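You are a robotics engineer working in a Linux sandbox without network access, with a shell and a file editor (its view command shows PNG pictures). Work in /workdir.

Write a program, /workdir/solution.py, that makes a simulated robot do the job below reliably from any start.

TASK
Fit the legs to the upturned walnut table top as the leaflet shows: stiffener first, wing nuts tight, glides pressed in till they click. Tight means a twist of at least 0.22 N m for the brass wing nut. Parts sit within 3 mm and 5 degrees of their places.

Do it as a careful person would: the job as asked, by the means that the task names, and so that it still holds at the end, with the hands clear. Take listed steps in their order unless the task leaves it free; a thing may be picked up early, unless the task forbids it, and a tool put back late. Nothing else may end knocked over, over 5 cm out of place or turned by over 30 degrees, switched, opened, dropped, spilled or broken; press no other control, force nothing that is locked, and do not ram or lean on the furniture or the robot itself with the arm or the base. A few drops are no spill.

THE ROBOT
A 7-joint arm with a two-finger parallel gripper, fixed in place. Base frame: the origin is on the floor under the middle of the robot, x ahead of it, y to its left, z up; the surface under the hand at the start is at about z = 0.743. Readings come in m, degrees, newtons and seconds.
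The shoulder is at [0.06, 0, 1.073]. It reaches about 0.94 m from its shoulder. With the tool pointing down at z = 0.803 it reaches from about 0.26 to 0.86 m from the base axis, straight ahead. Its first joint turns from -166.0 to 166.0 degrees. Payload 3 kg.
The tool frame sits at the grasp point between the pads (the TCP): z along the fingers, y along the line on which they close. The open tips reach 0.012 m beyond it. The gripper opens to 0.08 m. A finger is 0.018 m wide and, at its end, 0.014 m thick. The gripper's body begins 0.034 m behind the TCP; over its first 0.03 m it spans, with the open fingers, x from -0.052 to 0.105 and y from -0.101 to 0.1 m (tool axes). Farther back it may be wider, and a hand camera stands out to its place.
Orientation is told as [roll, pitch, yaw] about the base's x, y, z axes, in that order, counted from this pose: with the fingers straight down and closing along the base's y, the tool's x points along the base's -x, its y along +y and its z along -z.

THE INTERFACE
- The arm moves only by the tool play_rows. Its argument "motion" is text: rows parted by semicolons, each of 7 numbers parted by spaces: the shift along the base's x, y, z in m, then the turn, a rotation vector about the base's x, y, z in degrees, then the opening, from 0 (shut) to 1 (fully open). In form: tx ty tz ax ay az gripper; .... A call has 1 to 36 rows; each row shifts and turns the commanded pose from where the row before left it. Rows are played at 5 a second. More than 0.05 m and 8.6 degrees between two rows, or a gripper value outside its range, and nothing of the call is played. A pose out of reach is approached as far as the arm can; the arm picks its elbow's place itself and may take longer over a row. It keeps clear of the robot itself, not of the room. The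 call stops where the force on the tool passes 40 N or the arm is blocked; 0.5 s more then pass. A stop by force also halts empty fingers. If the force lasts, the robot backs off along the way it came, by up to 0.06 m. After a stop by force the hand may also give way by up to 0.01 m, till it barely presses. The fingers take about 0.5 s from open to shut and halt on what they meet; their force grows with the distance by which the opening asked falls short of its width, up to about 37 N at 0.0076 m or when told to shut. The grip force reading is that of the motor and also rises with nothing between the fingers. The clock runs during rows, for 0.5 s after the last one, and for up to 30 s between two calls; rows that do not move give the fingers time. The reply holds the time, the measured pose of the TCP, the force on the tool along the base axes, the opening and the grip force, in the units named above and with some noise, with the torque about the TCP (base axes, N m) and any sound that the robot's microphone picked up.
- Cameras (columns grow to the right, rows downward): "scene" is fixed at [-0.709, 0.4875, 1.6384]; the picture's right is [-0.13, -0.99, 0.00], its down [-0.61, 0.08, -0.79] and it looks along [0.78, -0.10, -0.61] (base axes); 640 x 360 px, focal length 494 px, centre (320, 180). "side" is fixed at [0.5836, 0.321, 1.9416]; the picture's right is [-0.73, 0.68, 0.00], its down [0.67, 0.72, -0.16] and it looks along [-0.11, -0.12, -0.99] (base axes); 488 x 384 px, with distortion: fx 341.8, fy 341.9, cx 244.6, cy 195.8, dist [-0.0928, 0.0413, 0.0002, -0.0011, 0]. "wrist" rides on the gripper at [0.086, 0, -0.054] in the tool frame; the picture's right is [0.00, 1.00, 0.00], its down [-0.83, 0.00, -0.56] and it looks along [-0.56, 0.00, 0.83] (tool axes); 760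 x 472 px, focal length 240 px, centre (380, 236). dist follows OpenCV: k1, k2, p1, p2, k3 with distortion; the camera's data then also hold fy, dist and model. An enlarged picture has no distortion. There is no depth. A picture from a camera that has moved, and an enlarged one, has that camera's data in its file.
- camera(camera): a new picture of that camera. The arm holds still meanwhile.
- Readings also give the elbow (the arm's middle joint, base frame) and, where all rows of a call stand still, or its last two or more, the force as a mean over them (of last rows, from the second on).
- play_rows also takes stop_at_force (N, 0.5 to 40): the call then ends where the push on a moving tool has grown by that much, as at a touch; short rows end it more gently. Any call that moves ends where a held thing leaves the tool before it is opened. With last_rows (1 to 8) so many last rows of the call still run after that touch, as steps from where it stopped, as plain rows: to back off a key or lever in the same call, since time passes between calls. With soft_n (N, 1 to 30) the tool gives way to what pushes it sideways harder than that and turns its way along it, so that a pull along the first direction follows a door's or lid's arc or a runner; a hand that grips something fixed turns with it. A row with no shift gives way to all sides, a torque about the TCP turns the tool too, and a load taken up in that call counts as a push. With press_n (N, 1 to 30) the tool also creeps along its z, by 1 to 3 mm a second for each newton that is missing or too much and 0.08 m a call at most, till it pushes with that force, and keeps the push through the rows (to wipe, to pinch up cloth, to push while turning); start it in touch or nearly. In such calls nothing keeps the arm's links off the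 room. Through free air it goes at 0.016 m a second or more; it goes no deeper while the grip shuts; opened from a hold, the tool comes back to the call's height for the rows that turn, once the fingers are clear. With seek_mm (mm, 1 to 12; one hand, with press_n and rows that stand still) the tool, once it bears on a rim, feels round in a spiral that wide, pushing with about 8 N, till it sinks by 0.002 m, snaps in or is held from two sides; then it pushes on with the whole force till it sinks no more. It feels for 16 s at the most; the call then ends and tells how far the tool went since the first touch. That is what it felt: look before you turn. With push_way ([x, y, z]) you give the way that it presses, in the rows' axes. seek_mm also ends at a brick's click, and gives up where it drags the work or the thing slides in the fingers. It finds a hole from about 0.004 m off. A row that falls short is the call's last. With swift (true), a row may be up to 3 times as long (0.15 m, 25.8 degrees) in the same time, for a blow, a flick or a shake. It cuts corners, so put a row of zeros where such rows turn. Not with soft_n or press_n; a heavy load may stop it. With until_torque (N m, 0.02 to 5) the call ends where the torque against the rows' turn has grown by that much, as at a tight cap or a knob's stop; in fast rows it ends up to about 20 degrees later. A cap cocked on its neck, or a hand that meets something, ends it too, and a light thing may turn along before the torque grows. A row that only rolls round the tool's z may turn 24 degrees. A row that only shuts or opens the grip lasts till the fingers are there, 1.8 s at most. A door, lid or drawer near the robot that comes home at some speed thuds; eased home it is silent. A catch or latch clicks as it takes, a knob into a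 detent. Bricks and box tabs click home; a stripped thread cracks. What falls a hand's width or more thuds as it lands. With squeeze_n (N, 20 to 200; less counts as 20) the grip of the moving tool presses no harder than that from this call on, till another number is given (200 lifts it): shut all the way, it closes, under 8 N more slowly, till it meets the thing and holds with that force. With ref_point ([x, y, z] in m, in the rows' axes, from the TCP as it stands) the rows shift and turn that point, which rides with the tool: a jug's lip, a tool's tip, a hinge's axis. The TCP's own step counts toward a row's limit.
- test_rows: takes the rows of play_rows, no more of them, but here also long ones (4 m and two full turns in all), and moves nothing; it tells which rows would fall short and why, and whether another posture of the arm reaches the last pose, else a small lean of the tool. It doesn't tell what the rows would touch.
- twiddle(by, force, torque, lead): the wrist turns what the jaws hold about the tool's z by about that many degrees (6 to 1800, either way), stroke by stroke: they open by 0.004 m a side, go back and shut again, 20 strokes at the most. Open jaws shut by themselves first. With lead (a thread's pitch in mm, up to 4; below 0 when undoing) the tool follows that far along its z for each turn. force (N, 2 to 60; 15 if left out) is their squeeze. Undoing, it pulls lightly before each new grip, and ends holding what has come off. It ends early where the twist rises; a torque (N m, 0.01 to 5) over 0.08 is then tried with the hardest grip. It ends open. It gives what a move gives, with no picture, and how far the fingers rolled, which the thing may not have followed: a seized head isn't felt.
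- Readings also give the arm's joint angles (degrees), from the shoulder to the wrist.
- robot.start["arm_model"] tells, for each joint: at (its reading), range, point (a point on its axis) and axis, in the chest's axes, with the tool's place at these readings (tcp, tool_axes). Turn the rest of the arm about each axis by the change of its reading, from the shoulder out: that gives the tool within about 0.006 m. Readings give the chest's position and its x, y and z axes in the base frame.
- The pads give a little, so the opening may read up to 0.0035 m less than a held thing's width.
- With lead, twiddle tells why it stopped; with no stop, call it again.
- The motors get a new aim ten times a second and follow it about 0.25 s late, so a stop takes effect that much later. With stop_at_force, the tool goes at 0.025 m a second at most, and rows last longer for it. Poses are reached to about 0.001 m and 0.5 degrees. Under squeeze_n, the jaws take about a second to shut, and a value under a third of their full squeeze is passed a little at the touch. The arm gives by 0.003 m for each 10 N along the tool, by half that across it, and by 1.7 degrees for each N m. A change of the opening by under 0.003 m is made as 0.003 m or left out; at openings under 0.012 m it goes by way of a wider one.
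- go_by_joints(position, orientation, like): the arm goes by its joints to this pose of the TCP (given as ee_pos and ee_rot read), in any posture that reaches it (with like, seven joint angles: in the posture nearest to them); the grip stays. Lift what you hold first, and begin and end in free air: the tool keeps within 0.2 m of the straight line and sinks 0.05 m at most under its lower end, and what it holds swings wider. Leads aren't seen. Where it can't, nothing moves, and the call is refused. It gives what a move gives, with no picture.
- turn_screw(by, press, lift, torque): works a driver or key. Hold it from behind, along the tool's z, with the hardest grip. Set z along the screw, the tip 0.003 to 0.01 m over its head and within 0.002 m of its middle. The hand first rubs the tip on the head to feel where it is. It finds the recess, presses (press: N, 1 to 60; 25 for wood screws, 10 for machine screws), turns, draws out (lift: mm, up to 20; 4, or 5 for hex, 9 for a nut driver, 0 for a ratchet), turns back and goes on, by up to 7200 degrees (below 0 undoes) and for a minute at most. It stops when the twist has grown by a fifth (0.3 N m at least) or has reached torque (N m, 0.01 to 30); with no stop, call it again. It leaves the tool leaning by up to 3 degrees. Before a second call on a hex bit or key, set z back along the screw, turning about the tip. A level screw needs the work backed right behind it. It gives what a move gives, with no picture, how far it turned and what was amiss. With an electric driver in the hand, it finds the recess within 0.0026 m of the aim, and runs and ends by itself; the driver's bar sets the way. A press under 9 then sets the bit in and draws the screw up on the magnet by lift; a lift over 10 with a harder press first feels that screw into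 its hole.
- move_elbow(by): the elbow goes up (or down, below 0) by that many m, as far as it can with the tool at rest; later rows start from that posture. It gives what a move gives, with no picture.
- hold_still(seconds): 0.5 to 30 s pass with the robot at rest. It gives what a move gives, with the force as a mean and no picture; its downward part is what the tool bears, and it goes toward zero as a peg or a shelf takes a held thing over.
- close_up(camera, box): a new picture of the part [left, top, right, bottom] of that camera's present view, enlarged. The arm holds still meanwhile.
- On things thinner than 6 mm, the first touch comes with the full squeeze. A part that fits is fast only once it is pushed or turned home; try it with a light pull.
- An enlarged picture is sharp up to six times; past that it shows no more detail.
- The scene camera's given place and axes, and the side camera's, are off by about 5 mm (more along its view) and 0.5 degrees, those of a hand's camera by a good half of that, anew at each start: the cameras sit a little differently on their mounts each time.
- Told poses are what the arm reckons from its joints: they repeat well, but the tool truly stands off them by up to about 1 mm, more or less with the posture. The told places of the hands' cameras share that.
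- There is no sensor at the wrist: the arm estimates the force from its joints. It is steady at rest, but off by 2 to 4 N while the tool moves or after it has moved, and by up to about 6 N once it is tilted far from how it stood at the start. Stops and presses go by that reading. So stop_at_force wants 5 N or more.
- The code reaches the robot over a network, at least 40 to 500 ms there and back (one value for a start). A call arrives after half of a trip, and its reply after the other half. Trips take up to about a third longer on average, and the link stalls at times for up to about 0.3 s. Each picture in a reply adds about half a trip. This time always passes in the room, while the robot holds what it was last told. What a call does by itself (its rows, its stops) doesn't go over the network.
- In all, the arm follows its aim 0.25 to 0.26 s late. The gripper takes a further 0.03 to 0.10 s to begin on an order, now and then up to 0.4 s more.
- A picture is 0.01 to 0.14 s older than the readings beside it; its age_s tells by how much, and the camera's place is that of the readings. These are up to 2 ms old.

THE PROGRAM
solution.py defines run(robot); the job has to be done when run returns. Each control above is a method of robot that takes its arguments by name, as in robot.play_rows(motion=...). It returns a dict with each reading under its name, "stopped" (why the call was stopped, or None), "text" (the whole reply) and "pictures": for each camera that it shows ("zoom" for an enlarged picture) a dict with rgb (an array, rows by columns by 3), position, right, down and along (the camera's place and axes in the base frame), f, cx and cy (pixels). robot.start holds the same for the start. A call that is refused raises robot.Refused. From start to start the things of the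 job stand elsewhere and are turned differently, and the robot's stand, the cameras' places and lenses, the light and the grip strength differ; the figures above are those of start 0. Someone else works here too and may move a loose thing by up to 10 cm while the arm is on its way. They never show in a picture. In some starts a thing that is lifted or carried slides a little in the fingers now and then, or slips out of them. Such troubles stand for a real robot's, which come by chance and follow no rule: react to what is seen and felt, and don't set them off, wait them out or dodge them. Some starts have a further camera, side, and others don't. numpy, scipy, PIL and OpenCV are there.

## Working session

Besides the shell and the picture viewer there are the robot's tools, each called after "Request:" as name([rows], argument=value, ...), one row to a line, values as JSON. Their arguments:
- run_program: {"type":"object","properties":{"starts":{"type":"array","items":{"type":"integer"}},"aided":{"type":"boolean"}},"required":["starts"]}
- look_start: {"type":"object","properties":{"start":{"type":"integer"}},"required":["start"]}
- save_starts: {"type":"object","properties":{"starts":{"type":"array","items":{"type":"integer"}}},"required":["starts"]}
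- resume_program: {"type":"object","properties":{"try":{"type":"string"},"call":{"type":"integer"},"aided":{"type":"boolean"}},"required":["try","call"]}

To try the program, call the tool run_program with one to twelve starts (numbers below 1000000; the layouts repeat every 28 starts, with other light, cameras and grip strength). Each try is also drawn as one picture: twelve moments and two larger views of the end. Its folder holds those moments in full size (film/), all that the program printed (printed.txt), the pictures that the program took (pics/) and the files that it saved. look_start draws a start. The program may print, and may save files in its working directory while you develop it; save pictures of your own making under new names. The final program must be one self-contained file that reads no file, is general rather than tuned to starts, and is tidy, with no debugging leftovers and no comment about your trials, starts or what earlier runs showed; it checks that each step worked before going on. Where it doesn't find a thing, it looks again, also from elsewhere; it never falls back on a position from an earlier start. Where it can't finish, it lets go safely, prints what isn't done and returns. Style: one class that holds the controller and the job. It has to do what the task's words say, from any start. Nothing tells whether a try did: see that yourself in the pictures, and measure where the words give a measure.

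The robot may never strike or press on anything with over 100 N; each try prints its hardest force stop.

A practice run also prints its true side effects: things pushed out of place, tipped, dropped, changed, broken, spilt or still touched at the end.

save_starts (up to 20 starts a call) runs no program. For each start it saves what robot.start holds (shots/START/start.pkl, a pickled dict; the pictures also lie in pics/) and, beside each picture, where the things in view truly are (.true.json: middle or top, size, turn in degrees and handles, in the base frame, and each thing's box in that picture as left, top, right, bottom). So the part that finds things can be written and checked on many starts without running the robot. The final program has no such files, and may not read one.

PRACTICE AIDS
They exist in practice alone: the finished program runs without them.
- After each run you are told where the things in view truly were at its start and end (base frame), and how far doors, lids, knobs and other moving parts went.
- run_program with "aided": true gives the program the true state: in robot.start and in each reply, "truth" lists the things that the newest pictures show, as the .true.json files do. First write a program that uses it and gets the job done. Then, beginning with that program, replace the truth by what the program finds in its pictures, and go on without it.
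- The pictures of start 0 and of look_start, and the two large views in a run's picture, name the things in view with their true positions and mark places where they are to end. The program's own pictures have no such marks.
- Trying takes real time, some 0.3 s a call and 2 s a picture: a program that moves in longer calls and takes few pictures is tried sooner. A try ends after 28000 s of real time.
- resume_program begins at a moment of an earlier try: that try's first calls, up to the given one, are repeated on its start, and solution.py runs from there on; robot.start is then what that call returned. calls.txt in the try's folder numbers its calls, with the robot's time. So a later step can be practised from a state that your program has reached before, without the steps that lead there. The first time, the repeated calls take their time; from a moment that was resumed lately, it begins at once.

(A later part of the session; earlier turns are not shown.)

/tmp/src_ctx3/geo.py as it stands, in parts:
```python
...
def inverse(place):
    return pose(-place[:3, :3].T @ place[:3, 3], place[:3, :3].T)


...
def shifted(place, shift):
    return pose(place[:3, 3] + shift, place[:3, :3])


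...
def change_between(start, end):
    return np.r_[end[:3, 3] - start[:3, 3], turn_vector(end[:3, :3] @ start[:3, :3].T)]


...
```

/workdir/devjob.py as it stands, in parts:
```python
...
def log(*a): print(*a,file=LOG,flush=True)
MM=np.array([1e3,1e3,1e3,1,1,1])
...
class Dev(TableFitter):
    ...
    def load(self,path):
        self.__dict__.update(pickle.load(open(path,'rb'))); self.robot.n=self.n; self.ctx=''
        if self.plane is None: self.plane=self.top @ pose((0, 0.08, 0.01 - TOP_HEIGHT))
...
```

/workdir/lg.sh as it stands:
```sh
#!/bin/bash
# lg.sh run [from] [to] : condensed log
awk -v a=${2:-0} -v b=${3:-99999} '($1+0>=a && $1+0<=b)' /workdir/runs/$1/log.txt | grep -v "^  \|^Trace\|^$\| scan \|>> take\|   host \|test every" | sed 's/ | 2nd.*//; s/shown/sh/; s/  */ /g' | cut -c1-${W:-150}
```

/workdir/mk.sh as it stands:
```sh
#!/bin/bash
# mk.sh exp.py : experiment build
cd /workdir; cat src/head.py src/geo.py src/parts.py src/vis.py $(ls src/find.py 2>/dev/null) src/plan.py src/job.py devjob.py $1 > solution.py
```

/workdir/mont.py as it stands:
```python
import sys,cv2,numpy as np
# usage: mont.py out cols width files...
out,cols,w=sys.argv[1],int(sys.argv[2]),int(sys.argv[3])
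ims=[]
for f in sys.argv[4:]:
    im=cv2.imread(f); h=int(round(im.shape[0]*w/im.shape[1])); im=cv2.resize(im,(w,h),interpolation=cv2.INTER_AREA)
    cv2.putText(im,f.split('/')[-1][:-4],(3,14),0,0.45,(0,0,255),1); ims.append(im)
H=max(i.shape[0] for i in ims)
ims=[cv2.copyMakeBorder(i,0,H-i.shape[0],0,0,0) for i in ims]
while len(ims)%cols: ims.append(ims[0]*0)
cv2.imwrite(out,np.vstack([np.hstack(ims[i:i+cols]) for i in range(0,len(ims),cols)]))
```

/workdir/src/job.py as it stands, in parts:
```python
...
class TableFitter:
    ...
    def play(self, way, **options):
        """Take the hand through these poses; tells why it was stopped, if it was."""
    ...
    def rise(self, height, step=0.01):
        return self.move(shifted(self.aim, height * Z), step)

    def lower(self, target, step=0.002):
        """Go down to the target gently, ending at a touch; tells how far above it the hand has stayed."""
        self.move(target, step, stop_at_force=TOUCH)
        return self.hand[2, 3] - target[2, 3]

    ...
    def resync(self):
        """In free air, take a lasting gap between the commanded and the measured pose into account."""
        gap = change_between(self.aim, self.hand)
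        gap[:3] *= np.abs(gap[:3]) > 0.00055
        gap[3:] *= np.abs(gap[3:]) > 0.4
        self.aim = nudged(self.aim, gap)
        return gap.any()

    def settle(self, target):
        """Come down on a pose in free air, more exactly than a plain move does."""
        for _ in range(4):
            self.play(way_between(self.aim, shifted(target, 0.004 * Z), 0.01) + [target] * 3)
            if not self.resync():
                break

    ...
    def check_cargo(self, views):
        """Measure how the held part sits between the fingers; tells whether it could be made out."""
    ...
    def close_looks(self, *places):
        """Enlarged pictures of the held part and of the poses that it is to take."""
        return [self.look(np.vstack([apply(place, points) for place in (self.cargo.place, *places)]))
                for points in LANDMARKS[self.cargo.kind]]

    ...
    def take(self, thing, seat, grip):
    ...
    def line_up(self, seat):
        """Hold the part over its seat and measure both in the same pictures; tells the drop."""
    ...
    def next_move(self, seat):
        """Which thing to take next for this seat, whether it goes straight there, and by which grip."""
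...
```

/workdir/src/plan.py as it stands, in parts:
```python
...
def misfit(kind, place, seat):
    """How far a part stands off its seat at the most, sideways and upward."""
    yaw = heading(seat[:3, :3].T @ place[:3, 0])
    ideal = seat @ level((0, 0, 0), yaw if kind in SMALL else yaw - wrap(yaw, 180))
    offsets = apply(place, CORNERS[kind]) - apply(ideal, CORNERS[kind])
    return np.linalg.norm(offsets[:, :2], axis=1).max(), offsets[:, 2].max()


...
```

```bash
cd /workdir && ./lg.sh 031_start3 | cut -c1-140 | head -190
```

```text
298 unwind [ -9.8 19.9 32.4 137.1 -10.2 19.2 -29.7] [ 40.9 -27.7 -0.2 151.4 0.2 56.5 -4.3]
298 MOVE nut [ 392.5 -141.6 -31.2] yaw 145 tilt 0.1 seat lean 0 cost 0.3 w 0.016 [0. 0. 0.01] 0.2s
304 refind nut OK [ 389.9 -140.7 -31. ] yaw 144 tilt 0.4 sup 0.94 sh 1.00 ovl 0.96
311 shut pos [579.4 -71.3 753.3] F [-1.67 -0.25 1.65] Tz 0.03 w 0.015 
312 >> insert nut t=17
315 check_cargo nut OK slip [ 0.29 -0.08 -0.29 0.24 -0.05 -0.04] sup 0.97 sh 1.00 ovl 0.94
317 STOP pos [271.8 378.7 798.2] F [-0.5 1. 1.8] Tz 0.08 w 0.015 stopped in row 8: the force on the tool changed by as much as was asked; th
318 check_cargo nut OK slip [ 0.98 0.01 -0.56 -0.12 1.23 -0.01] sup 0.83 sh 0.64 ovl 0.88
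318 misfit 0.7 up 9.3
322 refind nut OK [-145.2 -39.9 14. ] yaw 135 tilt 0.5 sup 0.94 sh 0.58 ovl 0.91
322 misfit 0.2 up 8.1
322 >> tighten nut t=35
328 STOP pos [320. 333.3 799.4] F [-1.3 0.8 0.9] Tz 0.02 w 0.0799 stopped in row 5: the force on the tool changed by as much as was asked; t
331 refind nut OK [-145.4 -39.9 6.2] yaw 124 tilt 0.6 sup 0.91 sh 0.47 ovl 0.81
336 STOP pos [272.1 378.3 793.7] F [-0.7 -0.1 1.3] Tz -0.12 w 0.0139 stopped in row 4: the torque grew by the amount asked; the commanded po
337 stroke T [ 0.08 -0.12] w 0.0139
340 refind nut OK [-144.9 -40.8 6.7] yaw 114 tilt 0.5 sup 0.95 sh 0.57 ovl 0.89
345 STOP pos [271.3 377.8 793.9] F [-1.2 -0.1 1.6] Tz -0.06 w 0.0139 stopped in row 4: the torque grew by the amount asked; the commanded po
346 stroke T [ 0.1 -0.06] w 0.0139
349 refind nut OK [-145.2 -41. 6.2] yaw 105 tilt 0.7 sup 0.94 sh 0.57 ovl 0.89
354 STOP pos [271.5 378. 793.6] F [ 0.1 -1.5 1.8] Tz -0.03 w 0.0139 stopped in row 3: the torque grew by the amount asked; the commanded pos
355 stroke T [ 0.22 -0.03] w 0.0139
358 refind nut OK [-145. -39.5 7.6] yaw 100 tilt 0.7 sup 0.94 sh 0.57 ovl 0.87
362 STOP pos [315.5 375.9 798.6] F [-3.5 0.3 0.7] Tz -0.12 w 0.0799 stopped in row 3: the force on the tool changed by as much as was asked;
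365 refind nut OK [-144.8 -40.7 7.4] yaw 101 tilt 0.7 sup 0.91 sh 0.67 ovl 0.83
371 STOP pos [271.8 377.8 794.3] F [-0.9 0.4 2.4] Tz -0.04 w 0.0139 stopped in row 3: the torque grew by the amount asked; the commanded pos
372 stroke T [ 0.03 -0.04] w 0.0139
375 refind nut OK [-144.9 -39.9 7.5] yaw 97 tilt 0.8 sup 0.97 sh 0.59 ovl 0.87
379 STOP pos [308.8 333.4 798.9] F [ 2.5 -1.4 0.3] Tz 0.06 w 0.0792 stopped in row 3: the force on the tool changed by as much as was asked;
382 refind nut OK [-145.3 -39.9 6.2] yaw 98 tilt 0.7 sup 0.94 sh 0.61 ovl 0.90
387 STOP pos [272.8 378.5 793.8] F [-0.1 -0.8 1.3] Tz -0.03 w 0.0139 stopped in row 3: the torque grew by the amount asked; the commanded po
388 stroke T [ 0.15 -0.03] w 0.0139
391 refind nut OK [-144.8 -39.6 7.7] yaw 92 tilt 0.5 sup 0.95 sh 0.57 ovl 0.84
395 STOP pos [308.7 334.6 800.1] F [ 1.9 -2.4 -0.4] Tz -0.18 w 0.0796 stopped in row 3: the force on the tool changed by as much as was aske
398 refind nut OK [-144.9 -40.6 7.3] yaw 93 tilt 0.7 sup 0.95 sh 0.65 ovl 0.90
403 STOP pos [272. 378. 794.] F [1.1 0.1 1.5] Tz 0.22 w 0.0139 stopped in row 3: the torque grew by the amount asked; the commanded pose is 
406 stroke T [0.07 0.22 0.35 0.66] w 0.0143
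409 refind nut OK [-145.3 -41. 6.3] yaw 90 tilt 0.5 sup 0.91 sh 0.63 ovl 0.91
409 MOVE nut [307. 262.9 -30.9] yaw 91 tilt 0.4 seat lean 10 cost 2.1 w 0.016 [0. 0. 0.01] 0.2s
415 refind nut OK [306.7 263.7 -30.8] yaw 91 tilt 0.1 sup 0.91 sh 1.00 ovl 0.96
422 shut pos [806. 272.8 754.5] F [-0.95 -0.16 1.98] Tz 0.04 w 0.0146 
423 >> insert nut t=248
426 check_cargo nut OK slip [ 0.68 0.11 -1.28 -0.95 0.53 0.79] sup 0.93 sh 1.00 ovl 0.91
428 STOP pos [328.1 433.8 799. ] F [-1.5 0.8 1.3] Tz 0.09 w 0.0146 stopped in row 7: the force on the tool changed by as much as was asked; 
429 check_cargo nut OK slip [-0.15 0.14 0.29 -0.08 -0.09 1.82] sup 0.79 sh 0.73 ovl 0.85
429 misfit 0.5 up 8.6
433 refind nut OK [-144.5 38.7 15.5] yaw 118 tilt 0.5 sup 0.92 sh 0.63 ovl 0.87
433 misfit 1.4 up 9.6
433 >> tighten nut t=269
439 STOP pos [355.2 416.4 799.4] F [-2.2 -0.1 1.4] Tz -0.05 w 0.0799 stopped in row 5: the force on the tool changed by as much as was asked
442 refind nut OK [-144.7 40.2 7.6] yaw 102 tilt 0.9 sup 0.91 sh 0.66 ovl 0.90
447 STOP pos [329.2 434.9 794.6] F [-1. 0.9 1.2] Tz 0.1 w 0.0139 stopped in row 4: the torque grew by the amount asked; the commanded pose i
448 stroke T [-0.01 0.1 ] w 0.0139
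451 refind nut OK [-144.7 40.3 6.4] yaw 88 tilt 0.6 sup 0.91 sh 0.57 ovl 0.90
456 STOP pos [329. 434.7 794. ] F [-1.4 -0.7 1.7] Tz 0.05 w 0.0139 stopped in row 3: the torque grew by the amount asked; the commanded pose
457 stroke T [0.1 0.05] w 0.0139
460 refind nut OK [-145.2 39. 6.3] yaw 83 tilt 0.4 sup 0.90 sh 0.64 ovl 0.84
467 STOP pos [327.8 434.4 793.4] F [-1.5 -0.7 0.9] Tz -0.01 w 0.0139 stopped in row 3: the torque grew by the amount asked; the commanded po
468 stroke T [ 0.07 -0.01] w 0.0139
471 refind nut OK [-145.3 39.1 6.3] yaw 80 tilt 0.3 sup 0.90 sh 0.65 ovl 0.85
479 STOP pos [327.6 434.2 793.8] F [-4.1 0.8 0. ] Tz 0.02 w 0.0139 stopped in row 3: the torque grew by the amount asked; the commanded pose
480 stroke T [0.06 0.02] w 0.0139
483 refind nut OK [-145.5 39. 6.2] yaw 78 tilt 0.3 sup 0.89 sh 0.63 ovl 0.84
488 STOP pos [327.5 434.6 793.5] F [-1.8 -1.7 3. ] Tz 0.02 w 0.0139 stopped in row 3: the torque grew by the amount asked; the commanded pos
489 stroke T [0.03 0.02] w 0.0139
492 refind nut OK [-144.6 40.1 6.3] yaw 77 tilt 0.8 sup 0.92 sh 0.60 ovl 0.91
497 STOP pos [327.6 434.4 793.1] F [-3.6 -0.8 0.9] Tz 0.05 w 0.0139 stopped in row 3: the torque grew by the amount asked; the commanded pos
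498 stroke T [0.16 0.05] w 0.0139
501 refind nut OK [-145.2 38.8 7.5] yaw 74 tilt 0.1 sup 0.93 sh 0.64 ovl 0.89
506 STOP pos [364.1 411. 798.7] F [-2.8 2.4 -0.9] Tz -0.27 w 0.0799 stopped in row 3: the force on the tool changed by as much as was asked;
509 refind nut OK [-145.1 38.9 6.2] yaw 74 tilt 0.7 sup 0.92 sh 0.56 ovl 0.81
514 STOP pos [327.4 434.2 793.5] F [-1.9 0.6 1.8] Tz -0.06 w 0.0139 stopped in row 3: the torque grew by the amount asked; the commanded pos
515 stroke T [ 0.09 -0.06] w 0.0139
518 refind nut OK [-145.3 39.2 6.3] yaw 73 tilt 0.3 sup 0.92 sh 0.68 ovl 0.83
523 STOP pos [327.3 434. 793.7] F [-3.4 -2.6 1.6] Tz -0.04 w 0.0139 stopped in row 3: the torque grew by the amount asked; the commanded pos
524 stroke T [ 0.08 -0.04] w 0.0139
527 refind nut OK [-144.3 39.5 6.4] yaw 72 tilt 0.6 sup 0.95 sh 0.64 ovl 0.90
532 STOP pos [327.5 433.9 793.8] F [-3.2 -0.9 1.6] Tz -0.1 w 0.0139 stopped in row 3: the torque grew by the amount asked; the commanded pos
533 stroke T [ 0. -0.1] w 0.0139
536 refind nut OK [-144.2 39.6 6.5] yaw 72 tilt 0.8 sup 0.95 sh 0.64 ovl 0.90
542 STOP pos [328.6 434.2 793.4] F [-1.3 -1.3 3.3] Tz 0.07 w 0.0139 stopped in row 3: the torque grew by the amount asked; the commanded pos
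543 stroke T [0.02 0.07] w 0.0139
546 refind nut OK [-144.9 39.3 6.7] yaw 71 tilt 0.7 sup 0.89 sh 0.68 ovl 0.82
551 STOP pos [327.3 434. 794.2] F [-3.7 -1.3 2.8] Tz 0.06 w 0.0139 stopped in row 3: the torque grew by the amount asked; the commanded pose
552 stroke T [0.02 0.06] w 0.0139
555 refind nut OK [-144.5 39.3 6.7] yaw 71 tilt 0.6 sup 0.92 sh 0.65 ovl 0.88
560 STOP pos [328.4 434. 794.2] F [-3. 0.4 0.7] Tz -0.04 w 0.0139 stopped in row 3: the torque grew by the amount asked; the commanded pose 
561 stroke T [ 0.23 -0.04] w 0.0139
564 refind nut OK [-144.4 39.3 6.7] yaw 71 tilt 0.7 sup 0.93 sh 0.65 ovl 0.88
569 STOP pos [327.8 434.1 793.6] F [-2.1 -0.7 1.1] Tz -0.02 w 0.0139 stopped in row 4: the torque grew by the amount asked; the commanded po
570 stroke T [-0.16 -0.02] w 0.0139
573 refind nut OK [-144.2 39.6 6.2] yaw 71 tilt 0.7 sup 0.93 sh 0.64 ovl 0.89
578 STOP pos [328.3 434. 793.8] F [-3.2 0.1 2.2] Tz -0.01 w 0.0139 stopped in row 3: the torque grew by the amount asked; the commanded pose
579 stroke T [-0.02 -0.01] w 0.0139
582 refind nut OK [-145.1 38.5 7.7] yaw 69 tilt 1.0 sup 0.94 sh 0.64 ovl 0.90
587 STOP pos [364.5 409.9 799.2] F [-1.6 2.3 -0.9] Tz -0.12 w 0.0799 stopped in row 3: the force on the tool changed by as much as was asked
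590 refind nut OK [-145.2 38.6 6.5] yaw 70 tilt 0.8 sup 0.91 sh 0.52 ovl 0.80
596 STOP pos [327. 433.6 793.8] F [-1.8 0.7 2.5] Tz 0.33 w 0.0139 stopped in row 3: the torque grew by the amount asked; the commanded pose 
599 stroke T [0.21 0.33 0.48 0.88] w 0.0143
602 refind nut OK [-144.6 38.9 6.7] yaw 67 tilt 0.5 sup 0.94 sh 0.66 ovl 0.92
605 unwind [ 90.9 17.9 -30. 138.5 -7. 21.8 76.8] [ 40.8 -28.1 0.1 151.9 -0.2 55.5 -3.8]
605 MOVE nut [392.4 76.2 -31.3] yaw 155 tilt 0.3 seat lean 0 cost 0.8 w 0.016 [0. 0. 0.01] 0.2s
611 refind nut OK [390.2 76. -30.7] yaw 154 tilt 0.3 sup 0.89 sh 1.00 ovl 0.95
618 shut pos [732.6 82.3 754.3] F [-0.93 -1.48 1.99] Tz -0.09 w 0.0146 
619 >> insert nut t=576
622 check_cargo nut OK slip [-0.26 -0.06 -0.46 0.11 -0.55 -0.54] sup 0.91 sh 1.00 ovl 0.92
626 STOP pos [476.9 173.2 799.1] F [-0.3 -0.9 0.7] Tz 0.06 w 0.0146 stopped in row 8: the force on the tool changed by as much as was asked;
627 check_cargo nut OK slip [-0.25 -0.01 0.3 0.26 -0.53 -0.87] sup 0.81 sh 0.67 ovl 0.86
627 misfit 0.5 up 8.2
631 refind nut OK [144.7 -39.6 12.6] yaw 136 tilt 0.7 sup 0.95 sh 0.63 ovl 0.90
631 misfit 0.5 up 6.9
631 >> tighten nut t=592
637 STOP pos [521.6 126. 799.8] F [-2. -0.6 -0.1] Tz -0.34 w 0.0796 stopped in row 5: the force on the tool changed by as much as was asked;
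640 refind nut OK [145. -40.3 6.4] yaw 121 tilt 0.5 sup 0.90 sh 0.49 ovl 0.82
645 stroke T [0.42] w 0.0146
648 refind nut OK [144.9 -41.2 6.3] yaw 98 tilt 0.7 sup 0.89 sh 0.62 ovl 0.91
648 MOVE nut [467.1 66.8 -31. ] yaw -158 tilt 0.3 seat lean 10 cost 1.7 w 0.016 [0. 0. 0.01] 0.3s
654 refind nut OK [464.6 66.1 -31.1] yaw -157 tilt 0.6 sup 0.94 sh 1.00 ovl 0.94
662 shut pos [778.8 22. 754.7] F [-1.16 -0.72 1.64] Tz -0.11 w 0.015 
663 >> insert nut t=669
666 check_cargo nut OK slip [ 0.5 -0.1 -1.33 0.46 0.72 0.98] sup 0.94 sh 1.00 ovl 0.95
668 STOP pos [533.1 229. 799. ] F [-1.7 0.3 2.2] Tz -0.03 w 0.015 stopped in row 8: the force on the tool changed by as much as was asked; t
669 check_cargo nut OK slip [ 0.17 0.05 0.01 -0.08 0.18 0.04] sup 0.92 sh 0.67 ovl 0.90
669 misfit 0.4 up 8.4
673 refind nut OK [145.2 39.2 14.1] yaw 105 tilt 0.4 sup 0.96 sh 0.51 ovl 0.92
673 misfit 0.9 up 8.2
676 unwind [ 58.2 18.1 -30.2 135.9 38.2 24.2 -65.8] [ 41. -27.9 -0.2 151.5 -0.2 56.4 -4.1]
676 >> tighten nut t=685
682 STOP pos [496.2 273.5 799.1] F [-2.8 -1. 0.2] Tz -0.02 w 0.0799 stopped in row 4: the force on the tool changed by as much as was asked;
685 refind nut OK [145.5 39.5 6.3] yaw 97 tilt 0.5 sup 0.92 sh 0.66 ovl 0.90
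690 STOP pos [533.9 228.9 793.4] F [ 0.1 -2.6 1.5] Tz 0.07 w 0.0139 stopped in row 5: the torque grew by the amount asked; the commanded pos
691 stroke T [0.11 0.07] w 0.0139
694 refind nut OK [145.9 39.1 6.3] yaw 74 tilt 0.8 sup 0.93 sh 0.65 ovl 0.90
701 STOP pos [533.6 228.7 792.7] F [-4. -1.2 1.3] Tz -0.07 w 0.0139 stopped in row 3: the torque grew by the amount asked; the commanded pos
702 stroke T [-0.02 -0.07] w 0.0139
705 refind nut OK [145.9 39.1 6.2] yaw 72 tilt 0.8 sup 0.91 sh 0.63 ovl 0.89
711 STOP pos [534.2 228.6 793. ] F [-2. 2.3 1.2] Tz -0.08 w 0.0139 stopped in row 3: the torque grew by the amount asked; the commanded pose
712 stroke T [ 0. -0.08] w 0.0139
715 refind nut OK [145.9 39.3 6.3] yaw 66 tilt 0.8 sup 0.91 sh 0.63 ovl 0.87
720 STOP pos [533.8 228.6 793.8] F [-1.8 -0.2 1.9] Tz -0.1 w 0.0139 stopped in row 3: the torque grew by the amount asked; the commanded pos
721 stroke T [ 0.29 -0.1 ] w 0.0139
724 refind nut OK [145.1 38.2 6.3] yaw 63 tilt 0.3 sup 0.88 sh 0.66 ovl 0.80
729 STOP pos [532.4 228.7 793.8] F [-2.7 -0.9 1.2] Tz 0.1 w 0.0139 stopped in row 3: the torque grew by the amount asked; the commanded pose
730 stroke T [0.08 0.1 ] w 0.0139
733 refind nut OK [144.9 38.5 6.4] yaw 62 tilt 0.5 sup 0.86 sh 0.67 ovl 0.79
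738 STOP pos [532.6 228.6 793.9] F [-2.5 -0.7 0.8] Tz 0.17 w 0.0139 stopped in row 3: the torque grew by the amount asked; the commanded pos
739 stroke T [0.12 0.17] w 0.0139
742 refind nut OK [145.8 38.8 6.3] yaw 61 tilt 0.6 sup 0.94 sh 0.65 ovl 0.90
748 STOP pos [532.5 228.8 793.1] F [-1.7 0.2 -0.2] Tz 0.13 w 0.0139 stopped in row 4: the torque grew by the amount asked; the commanded pos
749 stroke T [0.09 0.13] w 0.0139
752 refind nut OK [146.9 39.6 5. ] yaw 60 tilt 0.1 sup 0.92 sh 0.30 ovl 0.88
757 STOP pos [534. 228.1 792.6] F [-3. -1. 0.5] Tz 0.5 w 0.0143 stopped in row 3: the torque grew by the amount asked; the commanded pose is
758 stroke T [0.38 0.5 ] w 0.0143
761 refind nut OK [145.1 38.2 6. ] yaw 58 tilt 0.6 sup 0.89 sh 0.67 ovl 0.79
761 MOVE glide [ 0.6 105.6 0.6] yaw 45 tilt 0.1 seat lean 0 cost 0.1 w 0.026 [0. 0. 0.02] 0.3s
767 refind glide OK [ 1.5 103.8 0.7] yaw 45 tilt 0.1 sup 0.88 sh 1.00 ovl 0.80
774 shut pos [477.8 376.3 795.1] F [-2.35 -1.24 0.11] Tz 0.06 w 0.0248 
775 >> insert glide t=860
778 check_cargo glide OK slip [-0.04 -0.15 0.05 0.38 0.14 -0. ] sup 0.96 sh 1.00 ovl 0.34
783 STOP pos [388.1 493.3 914.1] F [-2.7 -0.6 1.7] Tz -0.1 w 0.0248 stopped in row 6: the force on the tool changed by as much as was asked;
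783 lower off [-0.22 -0.09 7.23 -0.02 0.16 0.07] F [-2.7 -0.6 1.7]
784 check_cargo glide OK slip [ 0.27 -0.01 -0.16 0.01 0.14 0. ] sup 0.91 sh 1.00 ovl 0.31
784 misfit 0.5 up 9.4
788 check_cargo glide OK slip [-0.27 0.03 0.15 -0.06 -0.13 -0. ] sup 0.95 sh 1.00 ovl 0.31
792 check_cargo glide OK slip [ 0.23 0.01 -0.12 -0.01 0.12 0. ] sup 0.94 sh 0.41 ovl 0.09
792 misfit 0.2 up 1.7
796 refind glide OK [-144.4 123.5 112.2] yaw -15 tilt 0.3 sup 0.78 sh 0.32 ovl 0.97
796 misfit 0.5 up 1.9
796 >> press glide t=880
800 STOP pos [389.1 494.2 914. ] F [-2.8 -2.3 4.8] Tz -0.13 w 0.0 stopped in row 21: the force on the tool changed by as much as was asked; 
803 refind glide OK [-144.2 123.5 111.6] yaw -15 tilt 0.4 sup 0.86 sh 0.30 ovl 0.94
803 misfit 0.7 up 1.3
803 MOVE glide [-252.1 227. -30.4] yaw 45 tilt 0.4 seat lean 0 cost 0.5 w 0.026 [0. 0. 0.02] 0.3s
809 refind glide OK [-252.2 228. -30.7] yaw 45 tilt 0.2 sup 0.73 sh 1.00 ovl 0.77
816 shut pos [385.8 643.5 764.1] F [-2.07 -1.53 2.55] Tz -0.05 w 0.0248 
817 >> insert glide t=901
820 check_cargo glide OK slip [ 0.27 -0.26 -0.65 0.79 0.45 0. ] sup 0.85 sh 1.00 ovl 0.52
824 check_cargo glide OK slip [ 0.34 0.02 -0.19 0. 0.17 0. ] sup 0.90 sh 0.43 ovl 0.19
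824 misfit 0.5 up 2.0
828 refind glide OK [-145. -128.5 112.2] yaw -0 tilt 0.4 sup 0.79 sh 0.33 ovl 0.96
828 misfit 0.4 up 1.7
828 >> press glide t=915
832 STOP pos [209.9 316.6 914.2] F [-0.6 -0.6 2.6] Tz -0.1 w 0.0 stopped in row 16: the force on the tool changed by as much as was asked; t
835 refind glide OK [-144.8 -128.5 111.6] yaw 0 tilt 0.6 sup 0.87 sh 0.32 ovl 0.94
835 misfit 0.4 up 1.2
835 MOVE glide [-331.3 268.1 -30.5] yaw 45 tilt 0.1 seat lean 10 cost 1.0 w 0.026 [0. 0. 0.02] 0.4s
841 refind glide OK [-331.5 269.6 -30.7] yaw 45 tilt 0.1 sup 0.86 sh 1.00 ovl 0.72
848 shut pos [358.7 728. 764.6] F [-1.81 -0.58 0.33] Tz -0.04 w 0.0248 
849 >> insert glide t=937
852 check_cargo glide OK slip [ 0.12 0.26 -0.57 -0.89 0.25 0.21] sup 0.80 sh 1.00 ovl 0.28
```

View /workdir/runs/031_start3/film.png

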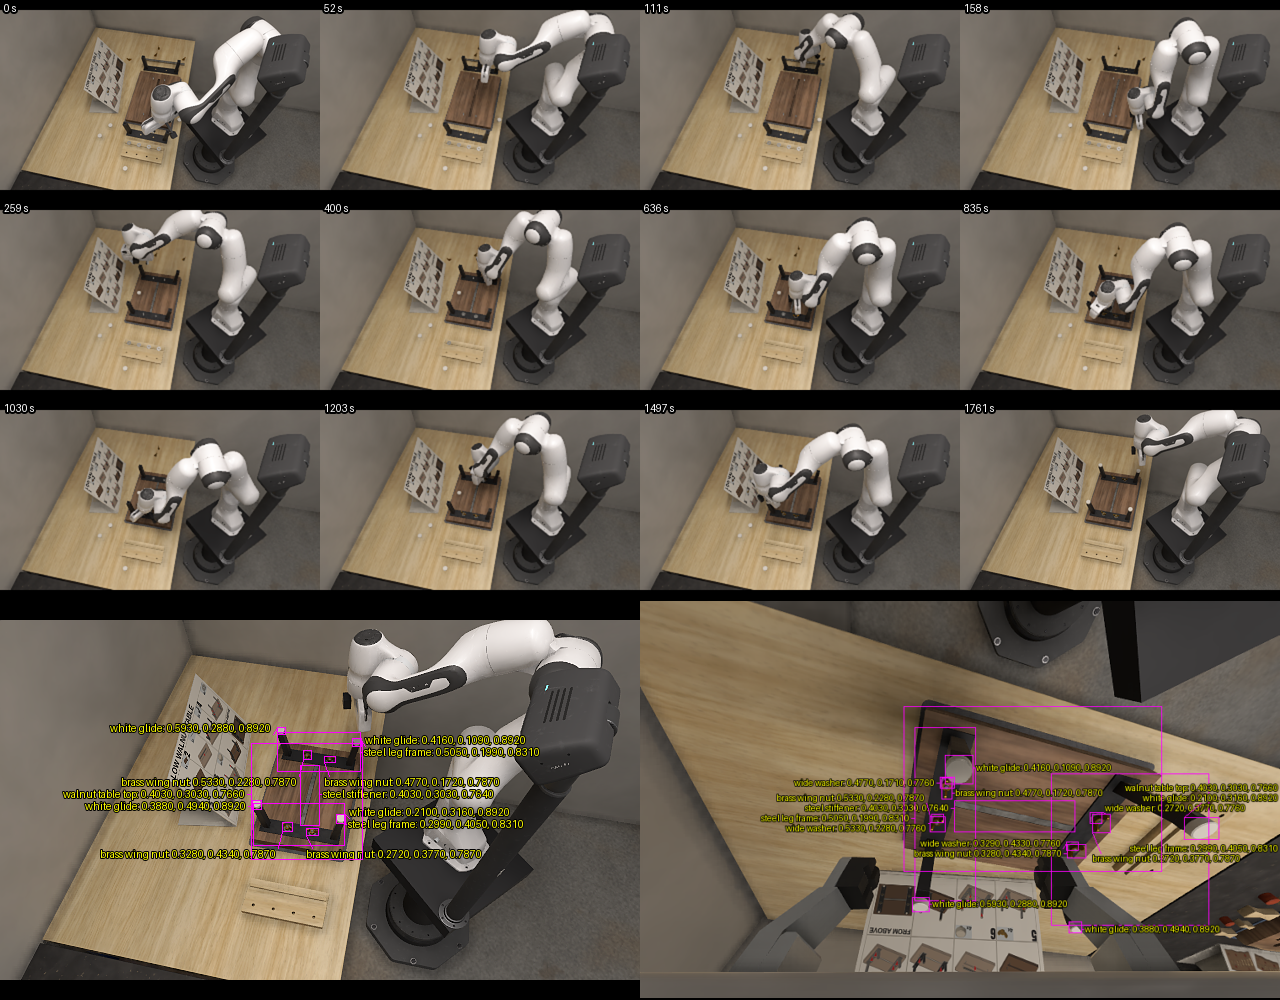

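```bash
cd /workdir && W=210 ./lg.sh 031_start3 849 | sed 's/stopped in row \([0-9]*\): the force.*asked[^ ]*/row \1/' | cut -c1-140 | head -70; grep -c snap runs/031_start3/log.txt; grep "host" runs/031_start3/log.txt | tail -16
```

```text
849 >> insert glide t=937
852 check_cargo glide OK slip [ 0.12 0.26 -0.57 -0.89 0.25 0.21] sup 0.80 sh 1.00 ovl 0.28
855 check_cargo glide OK slip [ 0.39 0.02 -0.27 -0.08 0.12 0.02] sup 0.89 sh 0.50 ovl 0.19
855 misfit 0.6 up 2.9
859 refind glide OK [145.5 123.4 112.1] yaw 31 tilt 0.4 sup 0.82 sh 0.34 ovl 0.98
859 misfit 0.5 up 1.7
859 >> press glide t=952
863 STOP pos [593.2 287.9 914.1] F [-3.3 -1.7 5.5] Tz -0.11 w 0.0 row 20 the commanded po snap
866 refind glide OK [146.1 122.9 111.6] yaw 31 tilt 0.9 sup 0.84 sh 0.28 ovl 0.93
866 misfit 1.2 up 1.4
866 MOVE glide [-491.6 63.1 -31.1] yaw 45 tilt 0.2 seat lean 0 cost 0.1 w 0.026 [0. 0. 0.02] 0.4s
872 refind glide OK [-491.3 63.2 -30.6] yaw 45 tilt 0.1 sup 0.84 sh 1.00 ovl 0.81
879 shut pos [ 99.9 696.5 763.5] F [-2.04 -1.29 1.39] Tz 0.01 w 0.0245 
880 >> insert glide t=976
883 check_cargo glide OK slip [ 0.1 0.25 -0.43 -0.95 0.03 -0.03] sup 0.84 sh 1.00 ovl 0.35
886 STOP pos [416.1 110. 913.5] F [-1.3 -1.9 1.2] Tz -0.07 w 0.0245 row 5 the commanded pos 
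886 lower off [-0.16 -0.26 7.35 -0.06 -0.02 -0.12] F [-1.3 -1.9 1.2]
887 check_cargo glide OK slip [-0.03 0.04 0. -0.14 -0.06 -0. ] sup 0.80 sh 1.00 ovl 0.35
887 misfit 0.3 up 9.4
891 check_cargo glide OK slip [ 0.03 -0.03 -0.01 0.11 0.01 0. ] sup 0.85 sh 1.00 ovl 0.39
894 STOP pos [416.2 110.3 913.1] F [-1. -1.7 -0.2] Tz -0.07 w 0.0245 row 7 the commanded pos 
894 lower off [-0.05 -0.04 6.93 -0.03 0.07 0.01] F [-1. -1.7 -0.2]
895 check_cargo glide OK slip [ 0.47 -0.01 -0.23 0.04 0.39 0. ] sup 0.93 sh 1.00 ovl 0.37
895 misfit 0.5 up 9.3
899 check_cargo glide OK slip [-0.27 -0.03 0.11 0.08 -0.22 0. ] sup 0.85 sh 1.00 ovl 0.34
901 STOP pos [417.4 110.7 914.1] F [-1. -0.7 0.3] Tz 0.01 w 0.0245 row 6 the commanded pos 
901 lower off [ 0.09 0.11 8.06 -0.13 -0.03 0.01] F [-1. -0.7 0.3]
902 check_cargo glide OK slip [-0.1 -0.01 0.07 0.05 -0.01 0. ] sup 0.86 sh 1.00 ovl 0.38
902 misfit 1.2 up 10.0
906 check_cargo glide OK slip [-0.03 -0.03 0. 0.06 -0.05 -0. ] sup 0.85 sh 1.00 ovl 0.35
908 STOP pos [416.3 111.2 913.5] F [-7.2 -5.4 10.9] Tz -0.06 w 0.0245 row 7 the commanded pos 
908 lower off [ 0.57 -0.21 7.4 0.11 0.21 0.01] F [-7.2 -5.4 10.9]
909 check_cargo glide OK slip [-0. 0. 0.02 0.01 0.06 0. ] sup 0.89 sh 1.00 ovl 0.36
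909 misfit 0.7 up 9.4
913 check_cargo glide OK slip [-0.04 0. 0.02 0. -0.04 0. ] sup 0.88 sh 1.00 ovl 0.46
915 STOP pos [416.2 110. 913.6] F [-1. 0.1 2.5] Tz 0.0 w 0.0245 row 5 the commanded pos 
915 lower off [ 0.42 0.6 7.46 -0.12 -0.16 0.02] F [-1. 0.1 2.5]
916 check_cargo glide OK slip [ 0.6 -0.03 -0.27 0.12 0.71 0. ] sup 0.90 sh 1.00 ovl 0.40
916 misfit 0.9 up 9.9
917 SETBACK in insert the part doesn't go into its seat
917 >> recover t=1022
917 >> set_down t=1022
920 check_cargo glide OK slip [-0.34 0. 0.2 -0.03 -0.14 -0. ] sup 0.76 sh 1.00 ovl 0.57
927 refind glide OK [ -0.3 104.8 0.8] yaw 30 tilt 0.1 sup 0.86 sh 1.00 ovl 0.89
933 check_top top OK [ 0.5 -1. -0. ] yaw -0 tilt 0.0 sup 0.97 sh 0.95 ovl 0.71
933 >> survey t=1040
933 MOVE glide [ -0.3 104.8 0.8] yaw 30 tilt 0.1 seat lean 0 cost 0.0 w 0.026 [0. 0. 0.02] 0.3s
939 refind glide OK [ -0.3 104.8 0.9] yaw 30 tilt 0.3 sup 0.91 sh 1.00 ovl 0.92
946 shut pos [476. 378.2 795.4] F [-2.25 -2.42 0.57] Tz 0.01 w 0.0245 
947 >> insert glide t=1052
950 check_cargo glide OK slip [-0.26 0.3 0.02 -0.92 0.05 0.02] sup 0.90 sh 1.00 ovl 0.34
953 check_cargo glide OK slip [ 0.28 0.03 -0.18 -0.23 0.2 0.02] sup 0.89 sh 0.45 ovl 0.02
953 misfit 0.2 up 2.3
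957 refind glide OK [ 147. -128.5 111.9] yaw 30 tilt 0.1 sup 0.83 sh 0.39 ovl 0.94
957 misfit 0.4 up 1.6
957 >> press glide t=1063
961 STOP pos [415.9 109.2 914.2] F [-3.4 -1.3 2.5] Tz -0.06 w 0.0 row 16 the commanded po snap
964 refind glide OK [ 147. -129.1 111.7] yaw 45 tilt 0.4 sup 0.83 sh 0.32 ovl 0.93
964 misfit 0.9 up 1.5
4
315   host top [-0.07 -0.01 -0.1  -0.   -0.   -0.02] sup 0.79
426   host top [-0.28 -0.38 -0.02  0.    0.   -0.  ] sup 0.91
622   host top [ 0.2  -0.38  0.02 -0.   -0.   -0.07] sup 0.97
666   host top [-0.41 -0.79  0.04  0.   -0.    0.02] sup 0.83
778   host frame [ 0.36 -1.76  0.09 -0.   -0.    0.01] sup 0.78
788   host frame [-0.1   0.09  0.08  0.    0.    0.  ] sup 0.69
820   host frame [-0.21 -0.31  0.03  0.   -0.   -0.07] sup 0.81
852   host frame [ 0.06 -1.73 -0.01  0.    0.    0.  ] sup 0.77
883   host frame [-0.63  0.43 -0.01  0.    0.   -0.02] sup 0.83
891   host frame [ 0.48 -0.2   0.03 -0.    0.   -0.15] sup 0.87
899   host frame [ 0.02  0.11  0.02 -0.   -0.   -0.16] sup 0.86
906   host frame [-0.06  0.06  0.    0.    0.   -0.16] sup 0.87
913   host frame [ 0.07 -0.24  0.01 -0.    0.   -0.17] sup 0.90
950   host frame [-0.36  0.2   0.01 -0.    0.   -0.04] sup 0.89
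```

```bash
cd /workdir && ls runs/031_start3/dbg | grep -E "^0(88|89|95|778|78|79)" | tr '\n' ' '; python3 mont.py /tmp/a.png 2 760 runs/031_start3/dbg/0883_check* runs/031_start3/dbg/0883_host0* runs/031_start3/dbg/0887_check* runs/031_start3/dbg/0950_host0* runs/031_start3/dbg/0950_check* runs/031_start3/dbg/0953_check*
```

```text
0778_check_cargo_glide_ok.jpg 0778_host0.jpg 0784_check_cargo_glide_ok.jpg 0788_check_cargo_glide_ok.jpg 0788_host0.jpg 0792_check_cargo_glide_ok.jpg 0796_refind_glide_ok.jpg 0883_check_cargo_glide_ok.jpg 0883_host0.jpg 0887_check_cargo_glide_ok.jpg 0891_check_cargo_glide_ok.jpg 0891_host0.jpg 0895_check_cargo_glide_ok.jpg 0899_check_cargo_glide_ok.jpg 0899_host0.jpg 0950_check_cargo_glide_ok.jpg 0950_host0.jpg 0953_check_cargo_glide_ok.jpg 0957_refind_glide_ok.jpg 
```

View /tmp/a.png

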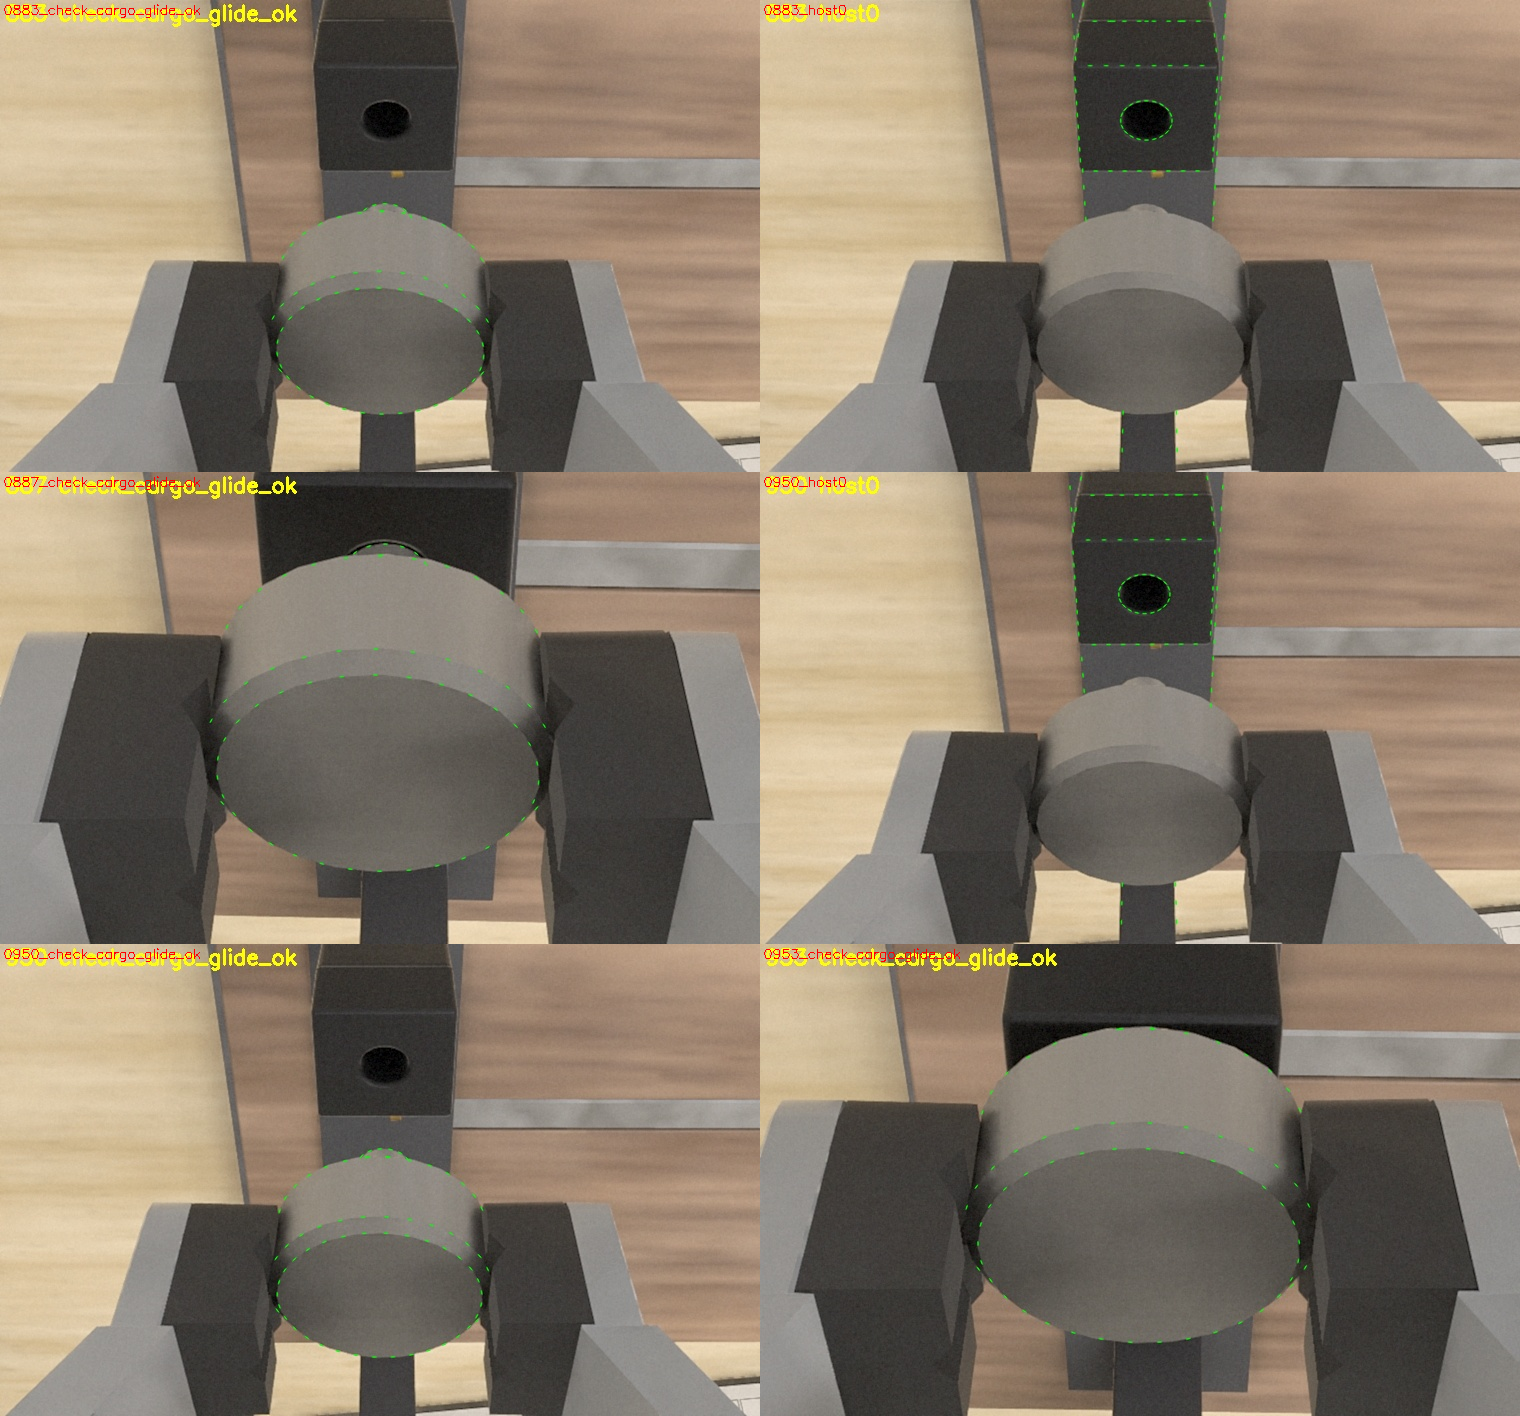

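```bash
cd /workdir && cat > /tmp/e4.py <<'EOF'
def run(robot):
    c=Dev(robot); c.load('/workdir/runs/031_start3/st/c0866.pkl'); c.verbose=True
    seat=[s for s in c.seats if not s.done][0]
    thing,goal,grip=c.next_move(seat); c.take(thing,goal,grip)
    for aside in (0.0015*X,-0.0015*Y,0.0008*Y,-0.0025*X):
        drop=c.line_up(seat)
        hand=shifted(drop.place,aside)@inverse(c.held)
        c.settle(shifted(hand,0.014*Z))
        left=c.lower(shifted(hand,drop.height*Z),0.0015)
        t=c.reading['clock']
        c.play([c.aim]*2,press_n=8,seek_mm=3,push_way=[0,0,-1]); log('TEXT',c.reading['clock']-t,c.reading['text'][:700])
        c.aim=c.hand
        c.check_cargo(c.close_looks()); log('misfit',misfit('glide',c.cargo.place,drop.place))
        c.rise(0.02,0.005); log('gap',change_between(c.aim,c.hand)*MM); c.resync()
EOF
./mk.sh /tmp/e4.py; grep -n "^86[5-7] " runs/031_start3/calls.txt; ls runs/031_start3/st | tail -8
```

```text
865:865 1608.5 s play_rows
866:866 1608.6 s close_up
867:867 1609.7 s test_rows
c0796.pkl
c0803.pkl
c0828.pkl
c0835.pkl
c0859.pkl
c0866.pkl
c0933.pkl
c0957.pkl
```

Request:
resume_program(try="031_start3", call=866)

```text
start 3: the program crashed; ended at 1630 s after 2 calls; force stops 3, the hardest at 40 N; side effects: none; picture: runs/032_start3/film.png
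truly, at the start (base frame, m): steel stiffener middle [0.636, 0.063, 0.747], turned 47.0 degrees; steel leg frame middle [0.204, 0.487, 0.8], turned -46.0 degrees; steel leg frame middle [0.592, 0.127, 0.8], turned -43.0 degrees; wide washer middle [0.088, 0.477, 0.767], turned -45.0 degrees; wide washer middle [0.131, 0.52, 0.767], turned -45.0 degrees; wide washer middle [0.173, 0.562, 0.767], turned -45.0 degrees; wide washer middle [0.216, 0.604, 0.767], turned -45.0 degrees; brass wing nut middle [0.733, 0.081, 0.75], turned -71.0 degrees; white glide middle [0.386, 0.643, 0.75], turned -109.0 degrees; brass wing nut middle [0.579, -0.072, 0.75], turned 100.0 degrees; white glide middle [0.179, 0.262, 0.75], turned -158.0 degrees; brass wing nut middle [0.779, 0.022, 0.75], turned 157.0 degrees; white glide middle [0.101, 0.695, 0.75], turned 118.0 degrees; brass wing nut middle [0.806, 0.273, 0.75], turned -134.0 degrees; white glide middle [0.359, 0.728, 0.75], turned 171.0 degrees; fittings holder middle [0.132, 0.561, 0.753], turned -45.0 degrees
truly, at the end (base frame, m): steel stiffener middle [0.408, 0.301, 0.764], turned 136.0 degrees; steel leg frame middle [0.303, 0.402, 0.831], turned -44.0 degrees; steel leg frame middle [0.51, 0.2, 0.831], turned -45.0 degrees; wide washer middle [0.276, 0.374, 0.776], turned -14.0 degrees; wide washer middle [0.332, 0.431, 0.776], turned -14.0 degrees; wide washer middle [0.539, 0.228, 0.776], turned -45.0 degrees; brass wing nut middle [0.621, 0.12, 0.75], turned -58.0 degrees; white glide middle [0.386, 0.643, 0.75], turned -109.0 degrees; brass wing nut middle [0.276, 0.374, 0.787], turned 46.0 degrees; white glide middle [0.482, 0.376, 0.781], turned -112.0 degrees; brass wing nut middle [0.779, 0.022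, 0.75], turned 157.0 degrees; white glide middle [0.101, 0.695, 0.75], turned 118.0 degrees; brass wing nut middle [0.332, 0.431, 0.787], turned -157.0 degrees; white glide middle [0.359, 0.728, 0.75], turned 171.0 degrees; fittings holder middle [0.132, 0.561, 0.753], turned -45.0 degrees; round red patch middle [-0.114, 0.972, 0.75], turned 5.0 degrees
Traceback (most recent call last):
  File "solution.py", line 1783, in run
    thing,goal,grip=c.next_move(seat); c.take(thing,goal,grip)
                                       ~~~~~~^^^^^^^^^^^^^^^^^
  File "solution.py", line 1696, in f
    try: return getattr(TableFitter,name)(self,*a,**k)
                ~~~~~~~~~~~~~~~~~~~~~~~~~^^^^^^^^^^^^^
  File "solution.py", line 1388, in take
    grip = self.approach(thing, seat, grip)
  File "solution.py", line 1373, in approach
    self.travel(shifted(grip.hand, height * Z), grip.hand)
    ~~~~~~~~~~~^^^^^^^^^^^^^^^^^^^^^^^^^^^^^^^^^^^^^^^^^^^
  File "solution.py", line 1072, in travel
    raise Setback(stopped or "the arm has fallen short")
<run_path>.Setback: the arm has fallen short
```

```bash
cd /workdir && sed -i 's#031_start3/st/c0866.pkl#026_start3/st/c0295.pkl#; s#seat=\[s for s in c.seats if not s.done\]\[0\]#seat=c.seats[-1]#' /tmp/e4.py && ./mk.sh /tmp/e4.py
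```

```text
(no output)
```

Request:
resume_program(try="026_start3", call=295)

```text
start 3: the program ran to its end; ended at 533 s after 47 calls; force stops 0; side effects: tb glide1 is still touched; picture: runs/033_start3/film.png
truly, at the start (base frame, m): steel stiffener middle [0.636, 0.063, 0.747], turned 47.0 degrees; steel leg frame middle [0.204, 0.487, 0.8], turned -46.0 degrees; steel leg frame middle [0.592, 0.127, 0.8], turned -43.0 degrees; wide washer middle [0.088, 0.477, 0.767], turned -45.0 degrees; wide washer middle [0.131, 0.52, 0.767], turned -45.0 degrees; wide washer middle [0.173, 0.562, 0.767], turned -45.0 degrees; wide washer middle [0.216, 0.604, 0.767], turned -45.0 degrees; brass wing nut middle [0.733, 0.081, 0.75], turned -71.0 degrees; white glide middle [0.386, 0.643, 0.75], turned -109.0 degrees; brass wing nut middle [0.579, -0.072, 0.75], turned 100.0 degrees; white glide middle [0.179, 0.262, 0.75], turned -158.0 degrees; brass wing nut middle [0.779, 0.022, 0.75], turned 157.0 degrees; white glide middle [0.101, 0.695, 0.75], turned 118.0 degrees; brass wing nut middle [0.806, 0.273, 0.75], turned -134.0 degrees; white glide middle [0.359, 0.728, 0.75], turned 171.0 degrees; fittings holder middle [0.132, 0.561, 0.753], turned -45.0 degrees
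truly, at the end (base frame, m): steel stiffener middle [0.403, 0.304, 0.764], turned 135.0 degrees; steel leg frame middle [0.299, 0.406, 0.831], turned -45.0 degrees; steel leg frame middle [0.505, 0.201, 0.831], turned -44.0 degrees; wide washer middle [0.477, 0.173, 0.776], turned -32.0 degrees; wide washer middle [0.272, 0.378, 0.776], turned -15.0 degrees; wide washer middle [0.329, 0.434, 0.776], turned -15.0 degrees; wide washer middle [0.533, 0.23, 0.776], turned -45.0 degrees; brass wing nut middle [0.733, 0.081, 0.75], turned -71.0 degrees; white glide middle [0.386, 0.643, 0.75], turned -109.0 degrees; brass wing nut middle [0.579, -0.072, 0.75], turned 100.0 degrees; white glide middle [0.417, 0.11, 0.913], turned -97.0 degrees; brass wing nut middle [0.779, 0.022, 0.75], turned 157.0 degrees; white glide middle [0.101, 0.695, 0.75], turned 118.0 degrees; brass wing nut middle [0.806, 0.273, 0.75], turned -134.0 degrees; white glide middle [0.359, 0.728, 0.75], turned 171.0 degrees; walnut table top middle [0.403, 0.304, 0.766], turned -45.0 degrees
```

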